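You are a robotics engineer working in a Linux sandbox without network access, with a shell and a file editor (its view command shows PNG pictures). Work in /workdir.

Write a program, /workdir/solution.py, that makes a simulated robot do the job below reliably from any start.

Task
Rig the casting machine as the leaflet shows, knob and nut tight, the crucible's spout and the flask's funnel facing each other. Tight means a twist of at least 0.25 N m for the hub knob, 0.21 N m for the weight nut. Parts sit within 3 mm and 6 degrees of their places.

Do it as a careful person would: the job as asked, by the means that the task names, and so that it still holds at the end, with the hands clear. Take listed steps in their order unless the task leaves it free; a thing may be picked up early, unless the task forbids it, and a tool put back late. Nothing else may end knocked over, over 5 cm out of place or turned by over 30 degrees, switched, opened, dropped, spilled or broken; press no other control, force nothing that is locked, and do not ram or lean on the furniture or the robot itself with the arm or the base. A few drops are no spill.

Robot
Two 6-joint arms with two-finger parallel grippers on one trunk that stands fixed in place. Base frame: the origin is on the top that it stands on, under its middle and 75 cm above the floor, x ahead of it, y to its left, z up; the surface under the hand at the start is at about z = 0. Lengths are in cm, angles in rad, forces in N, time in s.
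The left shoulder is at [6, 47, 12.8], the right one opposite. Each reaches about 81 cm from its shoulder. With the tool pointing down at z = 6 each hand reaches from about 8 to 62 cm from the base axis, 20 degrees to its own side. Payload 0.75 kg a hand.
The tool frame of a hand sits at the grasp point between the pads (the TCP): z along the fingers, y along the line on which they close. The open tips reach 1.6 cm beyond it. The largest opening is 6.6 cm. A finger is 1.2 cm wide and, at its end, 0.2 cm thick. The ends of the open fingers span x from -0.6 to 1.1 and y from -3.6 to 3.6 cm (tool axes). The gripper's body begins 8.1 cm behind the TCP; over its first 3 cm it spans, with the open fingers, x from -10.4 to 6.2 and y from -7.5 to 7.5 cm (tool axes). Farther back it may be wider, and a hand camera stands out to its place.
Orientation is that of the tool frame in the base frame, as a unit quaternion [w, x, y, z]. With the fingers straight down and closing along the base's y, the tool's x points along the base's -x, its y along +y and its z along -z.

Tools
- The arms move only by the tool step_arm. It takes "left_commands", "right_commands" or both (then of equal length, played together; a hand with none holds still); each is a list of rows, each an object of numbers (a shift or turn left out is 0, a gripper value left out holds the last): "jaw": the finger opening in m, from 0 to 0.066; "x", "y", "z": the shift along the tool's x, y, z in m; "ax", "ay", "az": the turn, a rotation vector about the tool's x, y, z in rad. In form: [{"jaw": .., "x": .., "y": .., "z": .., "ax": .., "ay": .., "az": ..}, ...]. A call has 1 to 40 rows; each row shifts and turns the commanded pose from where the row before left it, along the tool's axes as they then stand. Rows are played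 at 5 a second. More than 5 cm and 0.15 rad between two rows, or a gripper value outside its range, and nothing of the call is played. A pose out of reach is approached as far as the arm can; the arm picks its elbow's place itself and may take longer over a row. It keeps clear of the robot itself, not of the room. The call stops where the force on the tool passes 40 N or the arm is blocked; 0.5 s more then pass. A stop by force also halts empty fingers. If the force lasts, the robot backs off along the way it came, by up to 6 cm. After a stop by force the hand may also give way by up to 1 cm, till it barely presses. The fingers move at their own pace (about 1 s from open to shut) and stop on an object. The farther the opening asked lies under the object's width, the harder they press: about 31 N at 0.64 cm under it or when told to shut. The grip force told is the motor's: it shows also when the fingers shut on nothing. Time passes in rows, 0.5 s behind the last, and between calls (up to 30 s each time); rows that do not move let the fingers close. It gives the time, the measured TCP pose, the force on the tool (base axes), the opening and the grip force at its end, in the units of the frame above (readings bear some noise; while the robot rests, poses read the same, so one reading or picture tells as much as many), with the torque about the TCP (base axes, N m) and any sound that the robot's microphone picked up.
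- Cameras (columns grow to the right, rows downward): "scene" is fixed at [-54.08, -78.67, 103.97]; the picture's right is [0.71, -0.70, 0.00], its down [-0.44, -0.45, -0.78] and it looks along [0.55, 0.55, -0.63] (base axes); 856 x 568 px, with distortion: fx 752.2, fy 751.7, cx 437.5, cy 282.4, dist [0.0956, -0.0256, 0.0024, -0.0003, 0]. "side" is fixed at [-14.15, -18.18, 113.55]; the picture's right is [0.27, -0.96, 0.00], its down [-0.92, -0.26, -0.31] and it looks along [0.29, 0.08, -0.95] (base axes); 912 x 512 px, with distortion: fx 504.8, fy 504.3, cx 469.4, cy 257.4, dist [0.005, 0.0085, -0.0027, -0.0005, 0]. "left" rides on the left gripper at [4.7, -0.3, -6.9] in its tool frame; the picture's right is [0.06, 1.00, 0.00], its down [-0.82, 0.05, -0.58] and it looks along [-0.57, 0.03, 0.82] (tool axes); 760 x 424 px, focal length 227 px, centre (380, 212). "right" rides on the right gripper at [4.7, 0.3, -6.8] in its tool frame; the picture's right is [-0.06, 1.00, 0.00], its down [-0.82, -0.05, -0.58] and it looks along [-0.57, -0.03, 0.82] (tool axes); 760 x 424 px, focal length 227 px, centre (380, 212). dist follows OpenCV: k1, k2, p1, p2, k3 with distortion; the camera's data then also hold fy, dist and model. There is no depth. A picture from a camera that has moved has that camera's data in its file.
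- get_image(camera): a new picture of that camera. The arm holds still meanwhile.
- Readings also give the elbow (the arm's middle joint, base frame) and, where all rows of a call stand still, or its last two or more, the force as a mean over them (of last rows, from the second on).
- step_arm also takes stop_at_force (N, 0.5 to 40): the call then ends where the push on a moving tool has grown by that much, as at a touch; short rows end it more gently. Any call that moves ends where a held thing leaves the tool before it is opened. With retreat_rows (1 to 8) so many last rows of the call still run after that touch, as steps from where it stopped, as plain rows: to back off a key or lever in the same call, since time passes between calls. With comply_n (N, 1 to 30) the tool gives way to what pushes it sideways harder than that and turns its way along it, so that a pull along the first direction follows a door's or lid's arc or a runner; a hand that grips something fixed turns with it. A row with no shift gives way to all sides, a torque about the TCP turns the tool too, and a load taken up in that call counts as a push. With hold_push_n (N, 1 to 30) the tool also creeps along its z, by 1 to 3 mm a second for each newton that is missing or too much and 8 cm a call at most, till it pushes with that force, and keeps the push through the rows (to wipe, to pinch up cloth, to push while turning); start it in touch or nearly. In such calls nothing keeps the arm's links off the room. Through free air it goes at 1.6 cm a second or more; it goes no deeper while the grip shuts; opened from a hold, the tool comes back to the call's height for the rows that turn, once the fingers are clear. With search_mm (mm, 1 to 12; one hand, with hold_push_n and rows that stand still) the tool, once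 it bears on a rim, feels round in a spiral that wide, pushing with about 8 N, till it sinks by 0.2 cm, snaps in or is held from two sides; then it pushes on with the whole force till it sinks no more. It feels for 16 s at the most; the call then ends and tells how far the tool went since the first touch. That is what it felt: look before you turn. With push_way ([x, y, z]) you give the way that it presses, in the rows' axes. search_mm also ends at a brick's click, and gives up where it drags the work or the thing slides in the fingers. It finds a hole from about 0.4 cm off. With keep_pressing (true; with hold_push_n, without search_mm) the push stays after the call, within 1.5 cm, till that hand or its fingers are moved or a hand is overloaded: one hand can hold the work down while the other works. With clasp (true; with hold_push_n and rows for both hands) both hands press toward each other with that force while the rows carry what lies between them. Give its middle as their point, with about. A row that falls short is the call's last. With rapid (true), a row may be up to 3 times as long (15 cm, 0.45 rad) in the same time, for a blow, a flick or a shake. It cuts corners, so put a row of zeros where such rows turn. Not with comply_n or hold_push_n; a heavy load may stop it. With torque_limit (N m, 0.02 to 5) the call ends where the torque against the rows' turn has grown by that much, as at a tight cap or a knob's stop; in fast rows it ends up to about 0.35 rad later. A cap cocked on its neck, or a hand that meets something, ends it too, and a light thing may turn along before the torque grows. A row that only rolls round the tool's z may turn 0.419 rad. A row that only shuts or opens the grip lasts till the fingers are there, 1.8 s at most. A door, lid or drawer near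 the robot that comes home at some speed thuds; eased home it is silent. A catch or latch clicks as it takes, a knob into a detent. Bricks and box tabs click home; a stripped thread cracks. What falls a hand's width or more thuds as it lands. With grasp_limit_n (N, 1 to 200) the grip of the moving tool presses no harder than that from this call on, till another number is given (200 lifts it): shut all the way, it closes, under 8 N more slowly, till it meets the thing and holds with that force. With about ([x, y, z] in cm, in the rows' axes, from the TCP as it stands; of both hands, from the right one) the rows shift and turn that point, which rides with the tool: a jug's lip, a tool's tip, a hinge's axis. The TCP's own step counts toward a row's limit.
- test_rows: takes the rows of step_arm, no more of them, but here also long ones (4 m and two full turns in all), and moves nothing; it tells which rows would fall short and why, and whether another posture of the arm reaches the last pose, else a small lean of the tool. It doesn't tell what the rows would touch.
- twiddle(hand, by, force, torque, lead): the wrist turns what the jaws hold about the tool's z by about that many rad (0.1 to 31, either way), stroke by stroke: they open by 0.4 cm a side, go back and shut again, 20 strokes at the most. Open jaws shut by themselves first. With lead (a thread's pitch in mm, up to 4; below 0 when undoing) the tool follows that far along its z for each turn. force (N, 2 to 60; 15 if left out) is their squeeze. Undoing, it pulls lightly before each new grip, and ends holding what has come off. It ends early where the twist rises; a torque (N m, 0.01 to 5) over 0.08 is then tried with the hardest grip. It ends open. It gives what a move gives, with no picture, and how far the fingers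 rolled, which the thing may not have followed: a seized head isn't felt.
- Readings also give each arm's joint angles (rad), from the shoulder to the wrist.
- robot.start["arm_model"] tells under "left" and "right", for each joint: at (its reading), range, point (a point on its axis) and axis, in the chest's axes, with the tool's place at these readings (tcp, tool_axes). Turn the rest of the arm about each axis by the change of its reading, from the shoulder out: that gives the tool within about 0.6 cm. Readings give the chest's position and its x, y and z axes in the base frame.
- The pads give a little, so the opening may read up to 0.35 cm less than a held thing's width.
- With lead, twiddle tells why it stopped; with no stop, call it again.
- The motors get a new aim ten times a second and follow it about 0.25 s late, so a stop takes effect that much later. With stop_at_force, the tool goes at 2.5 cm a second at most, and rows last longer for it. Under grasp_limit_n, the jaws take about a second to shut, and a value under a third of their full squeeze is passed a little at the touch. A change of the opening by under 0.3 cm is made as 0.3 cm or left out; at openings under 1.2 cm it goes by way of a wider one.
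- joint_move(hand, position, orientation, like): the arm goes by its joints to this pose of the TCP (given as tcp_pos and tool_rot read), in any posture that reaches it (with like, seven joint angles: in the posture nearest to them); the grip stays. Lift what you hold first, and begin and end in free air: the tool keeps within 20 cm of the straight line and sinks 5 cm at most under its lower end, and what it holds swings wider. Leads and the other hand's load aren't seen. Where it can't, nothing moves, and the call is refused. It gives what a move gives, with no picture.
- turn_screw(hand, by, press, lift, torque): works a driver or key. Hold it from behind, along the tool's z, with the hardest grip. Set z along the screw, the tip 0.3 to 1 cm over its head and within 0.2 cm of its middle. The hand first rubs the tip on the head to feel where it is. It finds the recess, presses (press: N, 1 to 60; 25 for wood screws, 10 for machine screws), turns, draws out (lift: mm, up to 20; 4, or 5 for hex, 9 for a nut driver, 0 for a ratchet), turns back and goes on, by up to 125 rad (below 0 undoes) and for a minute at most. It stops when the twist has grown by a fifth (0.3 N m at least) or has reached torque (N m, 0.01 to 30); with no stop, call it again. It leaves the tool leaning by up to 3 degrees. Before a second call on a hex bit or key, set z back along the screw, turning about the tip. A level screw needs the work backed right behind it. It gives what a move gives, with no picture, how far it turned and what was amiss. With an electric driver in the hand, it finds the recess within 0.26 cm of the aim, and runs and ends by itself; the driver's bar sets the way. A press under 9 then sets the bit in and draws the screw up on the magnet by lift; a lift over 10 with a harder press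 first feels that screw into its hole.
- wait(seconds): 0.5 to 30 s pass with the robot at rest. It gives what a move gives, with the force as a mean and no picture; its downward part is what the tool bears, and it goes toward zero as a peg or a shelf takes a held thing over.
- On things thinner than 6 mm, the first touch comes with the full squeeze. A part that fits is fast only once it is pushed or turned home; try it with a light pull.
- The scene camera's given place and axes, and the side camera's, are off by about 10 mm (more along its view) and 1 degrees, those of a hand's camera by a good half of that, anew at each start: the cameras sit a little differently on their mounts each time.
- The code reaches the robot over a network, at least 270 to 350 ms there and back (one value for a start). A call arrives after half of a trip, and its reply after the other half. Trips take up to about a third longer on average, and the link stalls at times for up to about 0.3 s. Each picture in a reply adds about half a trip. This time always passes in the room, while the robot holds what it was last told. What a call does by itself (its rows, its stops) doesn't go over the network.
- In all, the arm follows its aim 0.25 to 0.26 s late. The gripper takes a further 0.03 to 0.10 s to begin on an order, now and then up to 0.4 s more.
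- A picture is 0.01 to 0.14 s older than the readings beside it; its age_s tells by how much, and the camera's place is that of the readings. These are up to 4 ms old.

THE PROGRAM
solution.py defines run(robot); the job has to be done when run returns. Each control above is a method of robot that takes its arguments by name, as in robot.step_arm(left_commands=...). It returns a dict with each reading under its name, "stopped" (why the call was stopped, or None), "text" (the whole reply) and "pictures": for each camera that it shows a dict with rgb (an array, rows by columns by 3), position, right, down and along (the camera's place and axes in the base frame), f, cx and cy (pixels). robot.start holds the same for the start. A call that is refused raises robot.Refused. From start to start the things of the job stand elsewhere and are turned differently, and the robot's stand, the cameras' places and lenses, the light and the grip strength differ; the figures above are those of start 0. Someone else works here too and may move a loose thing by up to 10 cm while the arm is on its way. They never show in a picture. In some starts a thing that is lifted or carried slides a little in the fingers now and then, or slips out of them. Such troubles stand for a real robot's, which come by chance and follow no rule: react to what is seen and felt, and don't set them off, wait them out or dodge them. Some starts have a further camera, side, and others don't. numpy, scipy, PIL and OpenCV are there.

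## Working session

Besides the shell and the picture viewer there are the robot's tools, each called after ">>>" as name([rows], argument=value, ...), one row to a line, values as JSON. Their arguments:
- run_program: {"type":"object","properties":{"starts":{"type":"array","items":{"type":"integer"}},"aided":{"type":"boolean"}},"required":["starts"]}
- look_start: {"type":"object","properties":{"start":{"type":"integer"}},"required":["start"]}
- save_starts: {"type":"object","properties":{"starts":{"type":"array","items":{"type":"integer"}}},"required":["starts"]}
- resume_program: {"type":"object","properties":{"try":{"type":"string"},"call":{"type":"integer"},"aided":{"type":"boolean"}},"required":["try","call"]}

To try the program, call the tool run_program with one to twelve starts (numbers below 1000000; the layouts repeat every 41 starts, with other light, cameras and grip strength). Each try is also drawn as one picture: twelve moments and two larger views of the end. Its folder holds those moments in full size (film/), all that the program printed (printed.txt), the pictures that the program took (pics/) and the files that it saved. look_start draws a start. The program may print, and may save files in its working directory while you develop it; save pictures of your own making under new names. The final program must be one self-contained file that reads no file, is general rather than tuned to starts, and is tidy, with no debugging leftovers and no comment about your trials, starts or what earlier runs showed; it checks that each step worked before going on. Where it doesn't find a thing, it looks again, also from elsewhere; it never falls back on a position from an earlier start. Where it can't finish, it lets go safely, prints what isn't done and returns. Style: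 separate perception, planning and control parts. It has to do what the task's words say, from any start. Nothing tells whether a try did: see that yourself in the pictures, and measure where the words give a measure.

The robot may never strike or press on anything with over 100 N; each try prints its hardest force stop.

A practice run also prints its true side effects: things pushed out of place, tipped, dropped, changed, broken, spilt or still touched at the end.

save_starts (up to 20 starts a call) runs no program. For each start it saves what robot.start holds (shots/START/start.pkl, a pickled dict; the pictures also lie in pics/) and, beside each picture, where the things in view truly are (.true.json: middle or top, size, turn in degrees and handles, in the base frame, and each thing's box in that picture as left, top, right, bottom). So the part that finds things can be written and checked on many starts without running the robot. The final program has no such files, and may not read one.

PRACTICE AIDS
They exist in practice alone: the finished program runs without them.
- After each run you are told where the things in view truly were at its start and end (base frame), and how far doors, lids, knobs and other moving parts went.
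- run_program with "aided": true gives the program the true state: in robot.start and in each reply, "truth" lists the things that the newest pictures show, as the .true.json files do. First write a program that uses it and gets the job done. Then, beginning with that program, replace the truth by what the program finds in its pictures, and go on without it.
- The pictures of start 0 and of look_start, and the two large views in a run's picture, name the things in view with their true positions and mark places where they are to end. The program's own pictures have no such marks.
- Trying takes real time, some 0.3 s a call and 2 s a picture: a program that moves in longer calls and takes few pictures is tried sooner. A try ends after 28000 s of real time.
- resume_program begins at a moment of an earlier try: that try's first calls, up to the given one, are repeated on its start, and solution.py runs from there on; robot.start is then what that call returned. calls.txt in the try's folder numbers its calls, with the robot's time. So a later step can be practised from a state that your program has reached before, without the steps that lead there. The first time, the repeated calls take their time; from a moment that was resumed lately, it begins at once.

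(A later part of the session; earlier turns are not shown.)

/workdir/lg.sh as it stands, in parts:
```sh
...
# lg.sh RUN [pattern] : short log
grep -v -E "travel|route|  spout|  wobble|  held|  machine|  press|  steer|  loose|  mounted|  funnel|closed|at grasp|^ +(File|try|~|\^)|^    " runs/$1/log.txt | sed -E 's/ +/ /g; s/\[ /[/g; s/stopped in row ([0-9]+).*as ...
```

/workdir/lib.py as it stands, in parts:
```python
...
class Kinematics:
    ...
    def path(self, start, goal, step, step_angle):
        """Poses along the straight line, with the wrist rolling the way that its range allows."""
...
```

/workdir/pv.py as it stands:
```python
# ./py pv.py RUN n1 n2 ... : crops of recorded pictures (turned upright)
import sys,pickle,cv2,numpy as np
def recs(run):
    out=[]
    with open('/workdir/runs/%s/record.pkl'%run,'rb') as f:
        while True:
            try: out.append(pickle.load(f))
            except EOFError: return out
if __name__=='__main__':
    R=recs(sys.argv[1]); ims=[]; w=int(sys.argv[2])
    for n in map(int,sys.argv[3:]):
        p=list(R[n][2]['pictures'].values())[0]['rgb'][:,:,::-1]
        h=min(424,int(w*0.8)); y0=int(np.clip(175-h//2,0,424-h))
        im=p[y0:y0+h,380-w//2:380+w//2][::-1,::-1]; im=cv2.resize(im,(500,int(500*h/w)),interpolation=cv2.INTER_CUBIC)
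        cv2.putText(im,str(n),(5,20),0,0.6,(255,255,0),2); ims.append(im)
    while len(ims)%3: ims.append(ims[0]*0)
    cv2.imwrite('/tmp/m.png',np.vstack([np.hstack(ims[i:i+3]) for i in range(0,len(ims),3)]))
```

```bash
cd /workdir; grep -v -E "route|  held|  machine|  steer|  press" runs/032_start22/log.txt | sed -E 's/ +/ /g' | cut -c1-170 | uniq | grep -n -A32 -m1 "===== washer"; echo; for s in 6 19 16 17; do grep -E "shove|placed flask" runs/032_start$s/log.txt | sed -E 's/ +/ /g' | cut -c1-140; done; grep -E "placed crucible" runs/032_start23/log.txt | cut -c1-150
```

```text
20:[108] ===== washer : washer cost 10.3 (0, 7, 13) None [25. 56.5 0. ] [-0.93 22.24 0.01] tilt 0.00
21-[111] loose washer sup 0.83 cov 0.57 n 73 [ 1.6 -0.2 0.7 -0.2 0.3 0. ]
22-[113] loose washer sup 0.78 cov 0.52 n 90 [ 0.3 -0. -0.1 -0. 0.4 -0.1]
23-[114] at grasp [ 0.3 0.3 0.1 -0. 0. 0.2] gap 4.18/0 F [ 0.6 -0.1 0.7] Tz -0.01 j5 -2.54
24-[115] closed gap 0.00/16 F [ 0.4 -0.5 0.9] Tz 0.00 j5 -2.54
25-[115] TROUBLE the fingers do not hold the washer squarely ['gap 0.00/16 F [ 0.4 -0.5 0.9] Tz 0.00 j5 -2.54', 'gap 6.61/0 F [-0.4 0.3 -1.2] Tz -0.04 j5 0.08']
26-[119] ===== washer : washer cost 10.5 (0, 6, 1) None [25. 56.5 0. ] [-0.82 22.25 0.05] tilt 0.02
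27-[121] loose washer sup 0.25 cov 0.39 n 93 [-6.1 -6.1 -0.1 0. -0.1 0. ]
28-[121] lost washer
29-[127] search washer [16. 12. 6.] []
30-[129] loose washer sup 0.29 cov 0.13 n 99 [ 5. -2.3 0.7 -1.4 2.6 2.5]
31-[131] loose washer sup 0.52 cov 0.69 n 69 [ 1.8 -5.7 0.8 -0.7 3.6 1.4]
32-[133] loose washer sup 0.27 cov 0.39 n 81 [-4. -5.5 -0.6 2.4 1.4 -4.9]
33-[133] search washer [16. 12. 6.] []
34-[139] search washer [16. 36. 6.] []
35-[145] search washer [35. 12. 6.] []
36-[145] search washer [57.12 0.4 1.89] []
37-[145] search washer [57.59 -7.22 6.64] []
38-[152] search washer [ 16. -12. 6.] []
39-[152] search washer [ 67.96 -19.86 1.38] []
40-[158] search washer [ 50.33 -16.1 2.69] []
41-[168] loose washer sup 0.25 cov 0.91 n 104 [-10.7 -2.1 -0.6 -0.4 1.4 3.3]
42-[171] loose washer sup 0.88 cov 1.00 n 27 [-0.2 -0.6 -0.1 -1.3 -0.1 -2.7]
43-[173] loose washer sup 0.29 cov 0.74 n 68 [-2.8 3. -0.4 -2.9 2.5 2.6]
44-[173] search washer [35. 36. 6.] []
45-[178] search washer [10.9 39.7 11.71] []
46-[184] search washer [15.39 51.49 1.83] []
47-[193] loose washer sup 0.42 cov 0.51 n 69 [ 4. -8.7 0.7 -2.3 -3. -3.3]
48-[196] loose washer sup 0.74 cov 0.55 n 21 [ 2.6 3.9 0.8 -1.3 -1.3 2.4]
49-[198] loose washer sup 0.71 cov 0.36 n 19 [-0.3 -0.6 0.3 -3.2 -3.3 2.3]
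50-[198] search washer [ 35. -12. 6.] []
51-[205] search washer [ 36.24 -32.6 6.2 ] []
52-[212] search washer [ 34.88 -29.94 8.12] []

[793] shove [ 0.7 6.8 1.3 -0. -0.3 -0.4] gap 4.91/33 F [-1.4 -0.3 6.1] Tz -0.01 j5 2.49
[798] shove [ 0.6 1.5 1.7 0. -0.8 0. ] gap 4.91/33 F [ 4.1 7.2 -1.9] Tz 0.03 j5 2.48
[802] shove [-1.1 1.9 2.7 1. -1.5 0.6] gap 4.91/33 F [ 5.5 10.1 -1.3] Tz 0.02 j5 2.47
[813] placed flask [-0.2 4. 0.2 -2.2 -0. -1.8] ('truth', [37.7, -7.6, 11.0], -90.0, 17)
[815] placed flask [-0.1 3.8 0.2 -1.5 -0. -2.2] ('truth', [37.7, -7.6, 11.0], -90.0, 17)
[817] placed flask [ 0. 1.4 1.5 1.6 0. -1. ] ('truth', [37.7, -7.6, 11.0], -90.0, 17)
[926] placed flask [ 0.4 4.1 1.5 0.1 0. -1. ] ('truth', [37.7, -7.6, 11.0], -90.0, 17)
[928] placed flask [-0.3 3.8 0.3 -0.3 -2.1 -0.9] ('truth', [37.7, -7.6, 11.0], -90.0, 17)
[930] placed flask [-0.7 2.7 1.8 -0.5 -0. -1.7] ('truth', [37.7, -7.6, 11.0], -90.0, 17)
[946] shove [ 0.1 5. 1.4 -0.1 -0.2 -0.2] gap 4.91/33 F [-1.4 -0.7 7.5] Tz -0.05 j5 2.48
[951] shove [-0.8 1.7 1.7 0.5 -1. 0.3] gap 4.91/33 F [ 7.2 13.5 -0.6] Tz 0.05 j5 2.47
[955] shove [-1.5 2.2 2.4 1.4 -1.8 1. ] gap 4.91/33 F [ 9. 14.4 -0.8] Tz 0.00 j5 2.45
[966] placed flask [-0.2 2.1 0.1 -2. -0.1 -2.9] ('truth', [37.7, -7.7, 11.0], -90.0, 17)
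[968] placed flask [-1.4 1.6 0.7 -1.3 0. -1.5] ('truth', [37.7, -7.7, 11.0], -90.0, 17)
[774] shove [-0.2 8.6 0.7 0. -0.2 0.2] gap 4.91/32 F [-1.8 -4. 9.7] Tz -0.04 j5 -0.67
[779] shove [-0.7 1.5 1.1 0.6 -0.5 0.3] gap 4.91/33 F [3.9 5.2 2.4] Tz -0.02 j5 -0.69
[786] placed flask [-0.4 1.7 -0.8 -2.4 0. 0.3] ('truth', [37.4, 2.3, 11.0], -90.0, 1)
[883] placed flask [-0.2 2.5 -0.2 -1.9 0.1 0.3] ('truth', [37.4, 2.3, 11.0], -90.0, 1)
[953] shove [-0.3 6.6 0.5 -1.4 -0.4 0.4] gap 4.92/33 F [-0.1 -0.8 4.7] Tz -0.02 j5 2.41
[958] shove [-1. 1.2 1.2 -0.8 -0.6 1.1] gap 4.92/33 F [ 4.9 8.8 -1.7] Tz -0.05 j5 2.39
[964] placed flask [-0.8 0.8 0.5 -2.5 0. -1.3] ('truth', [37.6, -7.9, 11.0], -90.0, 83)
[1056] placed flask [-1. 1.1 1.8 2.5 -1.8 0.1] ('truth', [37.6, -7.9, 11.0], -90.0, 83)
[910] shove [ 0. 5.6 1. 0. -0.6 0. ] gap 4.93/33 F [ 0.6 -1.2 5.9] Tz 0.04 j5 2.65
[914] shove [-0.2 1.4 1.2 0. -1.2 0.6] gap 4.93/33 F [ 3.1 6.4 -0.5] Tz -0.07 j5 2.64
[920] placed flask [ 0. 0.7 0.2 -1.1 0. -1.6] ('truth', [32.6, -2.9, 11.0], -90.0, 6)
[1030] placed flask [ 0.2 1.1 -0.3 0. 0. -0.7] ('truth', [32.6, -2.9, 11.0], -90.0, 6)
[809] placed crucible [ 1.5  1.5  0.8  1.7 -4.7 -1. ] ('truth', [37.5, -11.3, 10.3], -90.0, 6)
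[871] placed crucible [ 1.8  0.8  1.9  0.7 -6.  -0.4] ('truth', [37.5, -11.3, 10.3], -90.0, 6)
[873] placed crucible [ 1.7  0.7  1.7 -0.3 -5.  -0.3] ('truth', [37.5, -11.3, 10.3], -90.0, 6)
```

```bash
cd /workdir && grep -v -E "route|  machine|  steer" runs/032_start17/log.txt | sed -E 's/ +/ /g; s/stopped in row ([0-9]+).*asked[^[]*/TORQUE(\1) /' | cut -c1-200 | grep -B14 -A22 "TROUBLE the hub knob does not"; grep -i -n "force" runs/032_start17/calls.txt | head -3; python3 - <<'E'
import sys; sys.path.insert(0,'/workdir')
from pv import recs
for n,r in enumerate(recs('032_start17')):
    if n and r[2].get('stopped') and 'torque' not in r[2]['stopped']: print(n,r[2]['stopped'][:200])
E
```

```text
[189] TROUBLE the left arm was held up (stopped in row 24 (left hand): the held thing left the tool; the commanded pose is now the measured one) ['gap 0.00/25 F [ 2.1 -0.1 1.4] Tz -0.01 j5 -0.48', 'ga
[193] lost hub knob
[201] loose hub knob sup 0.56 cov 0.94 n 290 [ 0.1 0.1 -1.2 -0.2 -0. -0. ]
[203] loose hub knob sup 0.58 cov 0.95 n 288 [-0.1 0. 0.2 -0. -0.1 0. ]
[205] loose hub knob sup 0.68 cov 0.88 n 304 [ 0.5 -0.5 -0.7 -0.2 0. -0.1]
[205] search hub knob [26.36 50.61 6. ] [(array([28.81, 51.76, -0.62]), '0.01', ('truth', [27.6, 52.1, 1.1], -35.0, 180))]
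[207] mounted washer cov 1.00 [('0.49', 99, array([-0. , 0.3, 0.9, 0.3, 2.1, 0. ])), ('0.49', 99, array([-0. , -0. , 1.4, -1.2, 1.6, -0. ])), ('0.49', 104, array([-0.8, -1.5, 5.5, 1.9, -0.5, -0. ])), 
[207] placed washer [-0. 0.3 0.9 0.3 2.1 -0. ] ('truth', [32.6, 11.5, 7.8], -83.0, 1)
[207] ===== hub knob : hub knob cost 16.2 (0, 0, 6) 0.0 None [28.81 51.76 -0.62] tilt 0.01
[209] loose hub knob sup 0.61 cov 0.94 n 266 [-0.1 0.2 0.3 0.2 -0. 0.1]
[211] loose hub knob sup 0.54 cov 0.94 n 338 [-0.3 0.7 -0.3 0.2 -0.1 0.1]
[212] at grasp [ 1.6 -2. 3.3 -0.2 -0. 0.2] gap 5.15/0 F [-3.2 -0.3 17.4] Tz 0.06 j5 1.14
[213] closed gap 4.45/0 F [-4.3 -0.1 20.5] Tz -0.01 j5 1.14
[215] held sup 0.16 n 342 [-0.2 -0. -0.1 -0.3 -0.7 -0.2] moved 0.29 n 290 [17.8 -1.4 11.4 1.2 31.9 -1.1]
[215] TROUBLE the hub knob does not show in the fingers ['gap 4.45/0 F [ 0.2 -0.5 -1.2] Tz 0.03 j5 1.14', 'gap 6.59/0 F [-1.3 0.1 -1. ] Tz 0.00 j5 0.15']
[219] held sup 0.08 n 344 [ 1.1 -0.3 -0.9 -0.2 -1.1 -0.2] moved 0.16 n 315 [ -0.2 -0.4 -10. -0.4 7.8 -0.2]
[221] press 0.40 behind 0.01 [ 0.8 -0.1 -3.9 -0. -0. -0. ] gap 4.45/0 F [-0.1 0.3 0.6] Tz -0.01 j5 1.44
[222] press 0.70 behind 0.02 [ 0.7 -0.3 -6.8 0. -0.1 -0. ] gap 4.45/0 F [ 0.1 -0.1 1. ] Tz -0.03 j5 1.44
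[223] press 1.00 behind -0.05 [ 0.8 -0.3 -10.5 -0. -0. -0. ] gap 4.45/0 F [-0. -0.2 1.1] Tz -0.01 j5 1.44
[224] press 1.30 behind -0.00 [ 1.7 -0.4 -13. -0. -0.1 -0.1] gap 4.45/0 F [0. 0.4 1. ] Tz -0.05 j5 1.44
[225] press 1.60 behind 0.10 [ 1.8 -0.4 -15. -0. -0.1 -0.1] gap 4.42/0 F [-1.3 0.3 4.7] Tz 0.02 j5 1.44
[228] ===== hub knob : hub knob cost 15.0 (0, 0, 15) 3.926990816987241 None [45.2 53.99 -0.6 ] tilt 0.00
[231] loose hub knob sup 0.06 cov 0.00 n 264 [ 1.3 -5.2 0.5 -0. -0. 0. ]
[231] lost hub knob
[239] loose hub knob sup 0.54 cov 0.95 n 244 [ 0.3 1.1 0. -1.3 1.9 0. ]
[241] loose hub knob sup 0.56 cov 0.96 n 239 [-0.5 -0.3 0.5 0.9 -2.9 -0. ]
[243] loose hub knob sup 0.52 cov 0.89 n 236 [-1. -0.1 0.6 0.3 -3.3 0.1]
[243] search hub knob [45.2 53.99 6. ] [(array([28.75, 51.78, 2.33]), '3.04', ('truth', [27.7, 52.1, 1.1], -37.0, 180))]
[243] ===== hub knob : hub knob cost 24.5 (0, np.int64(53), 10) None [46.06 52.94 2. ] [28.75 51.78 2.33] tilt 3.04
[245] loose hub knob sup 0.55 cov 0.93 n 196 [ 1.3 0.1 -0.3 -0.6 2.3 -0.1]
[247] loose hub knob sup 0.50 cov 0.92 n 263 [-0.2 -0.1 -0.4 1.3 -0.4 1.8]
[248] at grasp [-1. 0.2 1. 0.3 0.2 0.2] gap 5.15/0 F [0.2 0.5 0.8] Tz -0.02 j5 0.18
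[249] closed gap 3.62/33 F [0.2 0.7 1.6] Tz 0.01 j5 0.17
[251] held sup 0.54 n 225 [ 1. -0.3 -0.6 -0.3 -1.6 -0.8] moved 0.66 n 207 [-2.5 -0.1 4.3 -0.5 1.5 -1.2]
[253] held sup 0.47 n 227 [-0. -0.1 0.1 -0.1 -0.1 -0.2] moved 0.62 n 201 [-3.8 0.1 3.6 -0.4 10.2 -0.5]
[255] press 0.40 behind 0.07 [ 0.3 0. -3.3 0. -0.1 -0. ] gap 3.58/33 F [0.3 0.2 0.4] Tz 0.01 j5 2.56
[256] press 0.80 behind 0.13 [ 0.3 -0.1 -6.7 0.1 0. -0.1] gap 3.58/33 F [ 0.2 -0. 3.4] Tz -0.03 j5 2.57
189 stopped in row 24 (left hand): the held thing left the tool; the commanded pose is now the measured one
213 stopped in row 1 (left hand): the force on the tool passed its limit at 40 N (the readings are from after the stop); the commanded pose is now the measured one
```

```bash
cd /workdir && wc -l src/*.py && cat build.py x_dev.py
```

```text
   115 src/a_head.py
   143 src/b1_shape.py
    96 src/b2_kinematics.py
   206 src/c_models.py
   371 src/d_view.py
    36 src/e_scene.py
   305 src/f_find.py
   102 src/g_track.py
   455 src/l_plan.py
   157 src/p_arm.py
   289 src/q_hand.py
   231 src/r_job.py
  2506 total
import sys,glob
src=''.join(open(f).read() for f in sorted(glob.glob('/workdir/src/*.py')))
open('/workdir/lib.py','w').write(src+'\nD=mmdeg=state=TRUTH=lambda *a: None\n')
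for f in sys.argv[1:]: src+='\n\n'+open(f).read()
open('/workdir/solution.py','w').write(src)
import pickle, time, os, traceback, sys
np.set_printoptions(precision=2,suppress=True,linewidth=170)
class EndOfRecord(BaseException): pass
def records(folder):
    with open(folder+'/record.pkl','rb') as f:
        while True:
            try: yield pickle.load(f)
            except EOFError: return
class Refused(Exception): pass
class Proxy:
    """records the replies; can replay the first calls of an earlier record"""
    def __init__(self,robot,folder=None,upto=10**9,record=True):
        self.robot=robot; self.n=0; self.upto=upto if folder else 0; self.truth={}; self.last=None
        self.Refused=robot.Refused if robot else Refused
        self.old=records(folder) if folder else None
        self.start=next(self.old) if folder else dict(robot.start)
        self.f=open('record.pkl','wb') if record else None
        self.save(self.start); self.note(self.start)
    def save(self,x):
        if self.f: pickle.dump(x,self.f); self.f.flush()
    def note(self,r):
        self.last=r
        if r.get('truth'): self.truth=r['truth']
    def __getattr__(self,name):
        def call(**kw):
            self.n+=1
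            if self.n<=self.upto:
                try: oname,okw,r=next(self.old)
                except StopIteration: raise EndOfRecord()
                if oname!=name: print('REPLAY MISMATCH',self.n,oname,name); raise EndOfRecord()
            else:
                if self.robot is None: raise EndOfRecord()
                try: r=dict(getattr(self.robot,name)(**kw))
                except self.robot.Refused as e: r=dict(refused=str(e))
            self.save((name,kw,r))
            if 'refused' in r: raise self.Refused(r['refused'])
            self.note(r); return r
        return call
PROXY=None; LOGF=sys.stdout
def D(*a):
    if PROXY.n>=PROXY.upto or PROXY.robot is None: print('[%d]'%PROXY.n,*a,flush=True,file=LOGF)
def mmdeg(d): return np.round(d*[10,10,10,57.3,57.3,57.3],1)
def run(robot):
    global PROXY,LOGF
    LOGF=open('log.txt','w')
    cfg=open('/workdir/resume.txt').read().split() if os.path.exists('/workdir/resume.txt') and 'arm_model' not in robot.start or robot.start['clock']>0.5 else []
    PROXY=Proxy(robot,'/workdir/runs/'+cfg[0],int(cfg[1])) if cfg else Proxy(robot)
    t0=time.process_time()
    try: main(PROXY)
    except Exception: traceback.print_exc(file=LOGF); print(traceback.format_exc()[-200:])
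    import resource
    print('calls',PROXY.n,'cpu %.0f'%(time.process_time()-t0),'MB',resource.getrusage(0).ru_maxrss//1024)

def state(A): return 'gap %.2f/%.0f F %s Tz %.2f j5 %.2f'%(A.gap,A.reply[A.side+'_finger_force'],np.round(A.force,1),A.reply[A.side+'_ft_torque'][2],A.q[5])
def TRUTH(thing):
    c=[t for t in PROXY.truth if thing.kind.name.split()[-1] == t['name'].split()[-1].replace('counter','')]
    if not c: return ''
    t=min(c,key=lambda t:np.linalg.norm(thing.middle-t['centre'])); return 'truth',t['centre'],t['yaw'],t['tilt']
```

```bash
cd /workdir && cat src/r_job.py
```

```text
# ======================================================================================
# The job
# ======================================================================================

SURVEY = [(33, 22, 24, 0, 0), (35, 26, 23, 0, 0.45), (30, 10, 23, -90, 0.1), (30, 30, 24, -80, -0.1),
          (25, 12, 24, -170, 0.0), (17, 20, 23, -175, 0.3), (31, 30, 24, 90, 0.0), (32, 46, 24, 85, 0.25)]
ANY_LEVEL = [1.0, 4.0, 6.5, 9.0, 11.5]
PATIENCE = 12


class Job:
    """Surveys the table, and then works through the leaflet's steps."""

    def __init__(self, robot):
        self.hands = [Hand(robot, side) for side in ("left", "right")]
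        self.scene = Scene([hand.eye for hand in self.hands])
        self.planner, self.vantages = Planner(self.scene), collections.deque(maxlen=8)
        for hand in self.hands:
            hand.scene = self.scene

    def take(self, arm):
        """Gives one hand the room."""
        self.hands[1 - arm].park()
        return self.hands[arm]

    def survey(self):
        scene, shots = self.scene, self.scene.survey
        for arm in (0, 1):
            hand, pictures = self.take(arm), []
            for x, y, z, yaw, nod in SURVEY:
                hand.travel(tool_pose([x, hand.sign * y, z], hand.sign * np.radians(yaw)) @ pose(rotation=turn(-nod * Y)), hand.OPEN)
                pictures.append((hand.picture(), hand.q))
            hand.eye.find_mount([picture for picture, _ in pictures], hand.gap)
            shots += [Shot(picture, hand.eye, q, hand.OPEN) for picture, q in pictures]
            hand.eye.find_table_tint(shots[-len(SURVEY):])
        if not scene.find_base(shots):
            raise Trouble("the machine's base does not show")
        scene.find_top(shots)
        for attempt in range(3):
            if not scene.find_parts(shots, scene.missing(), SLIGHT, TOPPLED if attempt else []) and attempt:
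                break
            scene.refine(shots)
        scene.find_clutter(scene.things)
        D("missing", [kind.name for kind in scene.missing()])
        for kind in scene.missing():
            self.attempt(self.search, kind)

    def views_of(self, point, count, thing=None, toward=None):
        """Takes shots of a point, or of a thing there, from several sides; those that were tried lately come last."""
        def vantage(tool):
            return np.r_[(tool @ hand.eye.mount)[:3, 3], point]

        obstacles, bodies, taken = self.scene.obstacles(), self.scene.bodies([thing]), []
        options = [viewpoints(hand.eye, point, obstacles, bodies, toward) for hand in self.hands]
        arm = max((0, 1), key=lambda i: min(len(options[i]), 60) + 5 * (not self.hands[i].parked))
        hand = self.take(arm)
        for tool in sorted(options[arm], key=lambda tool: any(np.linalg.norm(vantage(tool) - old) < 3 for old in self.vantages)):
            if len(taken) < count and all(np.linalg.norm(vantage(tool) - other) > 7 for other in taken):
                taken.append(vantage(tool))
                self.vantages.append(vantage(tool))
                hand.travel(tool, hand.OPEN)
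                yield hand.look()

    def search(self, kind, around=None):
        """Looks for a missing thing from nearby, until it is found and shows from other sides too."""
        scene, shots = self.scene, []
        place = self.planner.target(self.planner.pending(kind)[0])
        hunches = [(apply(place, kind.core) + 1.2 * Z, heading(place[:3, 0]))]
        for point in self.planner.search_points(kind, around):
            shots = shots[-9:] + list(self.views_of(point + 4 * Z * (kind is BAR), 3))
            near, within = best_views(shots, point, 5), np.linalg.norm(Plan.SPOTS - point[:2], axis=2) < 25
            for levels in ((), ANY_LEVEL) if near else ():
                found = scene.find_parts(near, [kind], SLIGHT + [np.pi], TOPPLED + [2.0, 2.5], within, levels,
                                         hunches if levels and within[Plan.cells(place[:3, 3])] else ())
                found = list(filter(self.verify, found))
                D("search", kind.name, point, [(thing.pose[:3, 3], "%.2f" % tilt(thing.pose), TRUTH(thing)) for thing in found])
                if found:
                    return scene.find_clutter(found)

    def verify(self, thing):
        """Whether a thing shows from most sides where it is believed to be; it is forgotten if not."""
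        votes = [fit_loose(self.scene, thing, shot, 0.8) for shot in self.views_of(thing.core, 3, thing)]
        shown = 2 * sum(votes) > len(votes)
        if not shown:
            self.scene.things.remove(thing)
        return shown

    def tell_ends(self, flask):
        for shot in self.views_of(flask.core, 4, flask, flask.pose[:3, 0]):
            if not fit_loose(self.scene, flask, shot, 0.8):
                return self.lose(flask)
            if find_funnel(self.scene, flask, shot):
                flask.ends_known = True
                return
        raise Trouble("the flask's ends do not show")

    def lose(self, thing):
        D("lost", thing.kind.name)
        self.scene.things.remove(thing)
        self.search(thing.kind, thing.core)

    def confirm(self, step, thing, shots=()):
        """Whether a thing shows at a step's place, in one of the shots or else in new ones; if it shows nowhere, it is sought."""
        scene, shown = self.scene, False
        toward = thing.pose[:3, 0] if thing.kind is FLASK and step not in scene.mounted else None
        for shot in itertools.chain(shots if toward is None else (), self.views_of(thing.core, 3, thing, toward)):
            if fit_machine(scene, shot, shaky=True) and fit_mounted(scene, thing, [shot], self.planner.place_for(step, thing)):
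                shown = True
                if toward is not None:
                    find_funnel(scene, thing, shot)
                D("placed", step.kind.name, mmdeg(self.planner.offset(step, thing.pose)), TRUTH(thing))
                if self.planner.seated(step, thing.pose):
                    return True
        scene.mounted.pop(step, None)
        if not shown:
            self.lose(thing)
        return False

    def inspect(self):
        """Makes sure that the uppermost parts are still at their places, unless a thread holds them."""
        for step in self.planner.uppermost():
            if not step.twist:
                self.confirm(step, self.scene.mounted[step])

    def set_down(self, hand, spot):
        """Has a hand stand its load on the table; one that is left leaning is sought where it comes to rest."""
        thing = hand.load
        self.planner.shunned.append(spot[:3, 3])
        hand.set_down(spot)
        self.planner.shunned.pop()
        if tilt(spot) > 0.1:
            self.lose(thing)

    def carry_out(self, move, step):
        hand, thing = self.take(move.arm), move.thing
        guided = move.spot is None and self.planner.guided(step, thing.pose)
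        if not hand.pick(thing, move.way, 0 if guided else self.planner.rise(thing)):
            self.lose(thing)
        elif move.spot is not None:
            self.set_down(hand, move.spot)
        else:
            hand.mount(step, functools.partial(self.planner.target, step, move.angle))
            if self.confirm(step, thing, [hand.look()]):
                self.scene.mounted[step] = thing

    def advance(self, step):
        """Does the next thing on the way to a step."""
        scene = self.scene
        if not scene.loose(step.kind):
            return self.search(step.kind)
        for thing in scene.loose(step.kind):
            if not thing.ends_known:
                return self.tell_ends(thing)
            if not step.twist and self.planner.seated(step, thing.pose) and self.confirm(step, thing):
                scene.mounted[step] = thing
                return
        move = self.planner.choose(step)
        D("=====", step.kind.name, ":", move.thing.kind.name, "cost %.1f" % move.cost, move.choice, move.angle, None if move.spot is None else move.spot[:3, 3], move.thing.pose[:3, 3], "tilt %.2f" % tilt(move.thing.pose))
        if move.cost > 70:
            if self.verify(move.thing):
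                raise Trouble("the %s cannot be reached" % move.thing.kind.name)
            return
        try:
            self.carry_out(move, step)
        except Trouble:
            self.planner.note_setback(move)
            raise

    def recover(self):
        """Gets the hands free and clear after a trouble: a load is set down, and one that fell is sought."""
        for arm, hand in enumerate(self.hands):
            thing = hand.load
            if thing:
                hand.relax()
                thing.pose = hand.tool @ hand.hold
                if not hand.aloft:
                    hand.let_go()
                elif hand.gap > 0.5:
                    hand.lift(self.planner.rise(thing) - 2)
                    self.set_down(hand, self.planner.resting_place(arm, thing, hand.hold))
                else:
                    hand.let_go()
                    self.lose(thing)
                    self.inspect()
            elif not hand.parked:
                hand.withdraw(4)

    def attempt(self, action, *arguments):
        """Does something, and recovers from the troubles that it meets."""
        for _ in range(4):
            try:
                return action(*arguments)
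            except Trouble as trouble:
                print("Trouble:", trouble)
                D("TROUBLE", trouble, [state(hand) for hand in self.hands])
                action, arguments = self.recover, ()

    def work(self):
        self.survey()
        tries = collections.Counter()
        while self.planner.pending():
            step = self.planner.pending()[0]
            tries[step] += 1
            if tries[step] > PATIENCE:
                break
            self.attempt(self.advance, step)
            for hand in self.hands:
                if hand.load:
                    hand.abandon()
            if not self.planner.pending():
                self.attempt(self.inspect)

    def finish(self):
        """Lets go of what is still held, and takes the hands out of the way."""
        for hand in self.hands:
            if hand.load:
                hand.abandon()
            self.attempt(hand.park)
        pending = self.planner.pending()
        print("Not mounted: " + ", ".join(step.kind.name for step in pending) if pending else "The machine is rigged.")


def main(robot):
    job = Job(robot)
    try:
        job.work()
    except Trouble as trouble:
        print("Trouble:", trouble)
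    job.finish()
```

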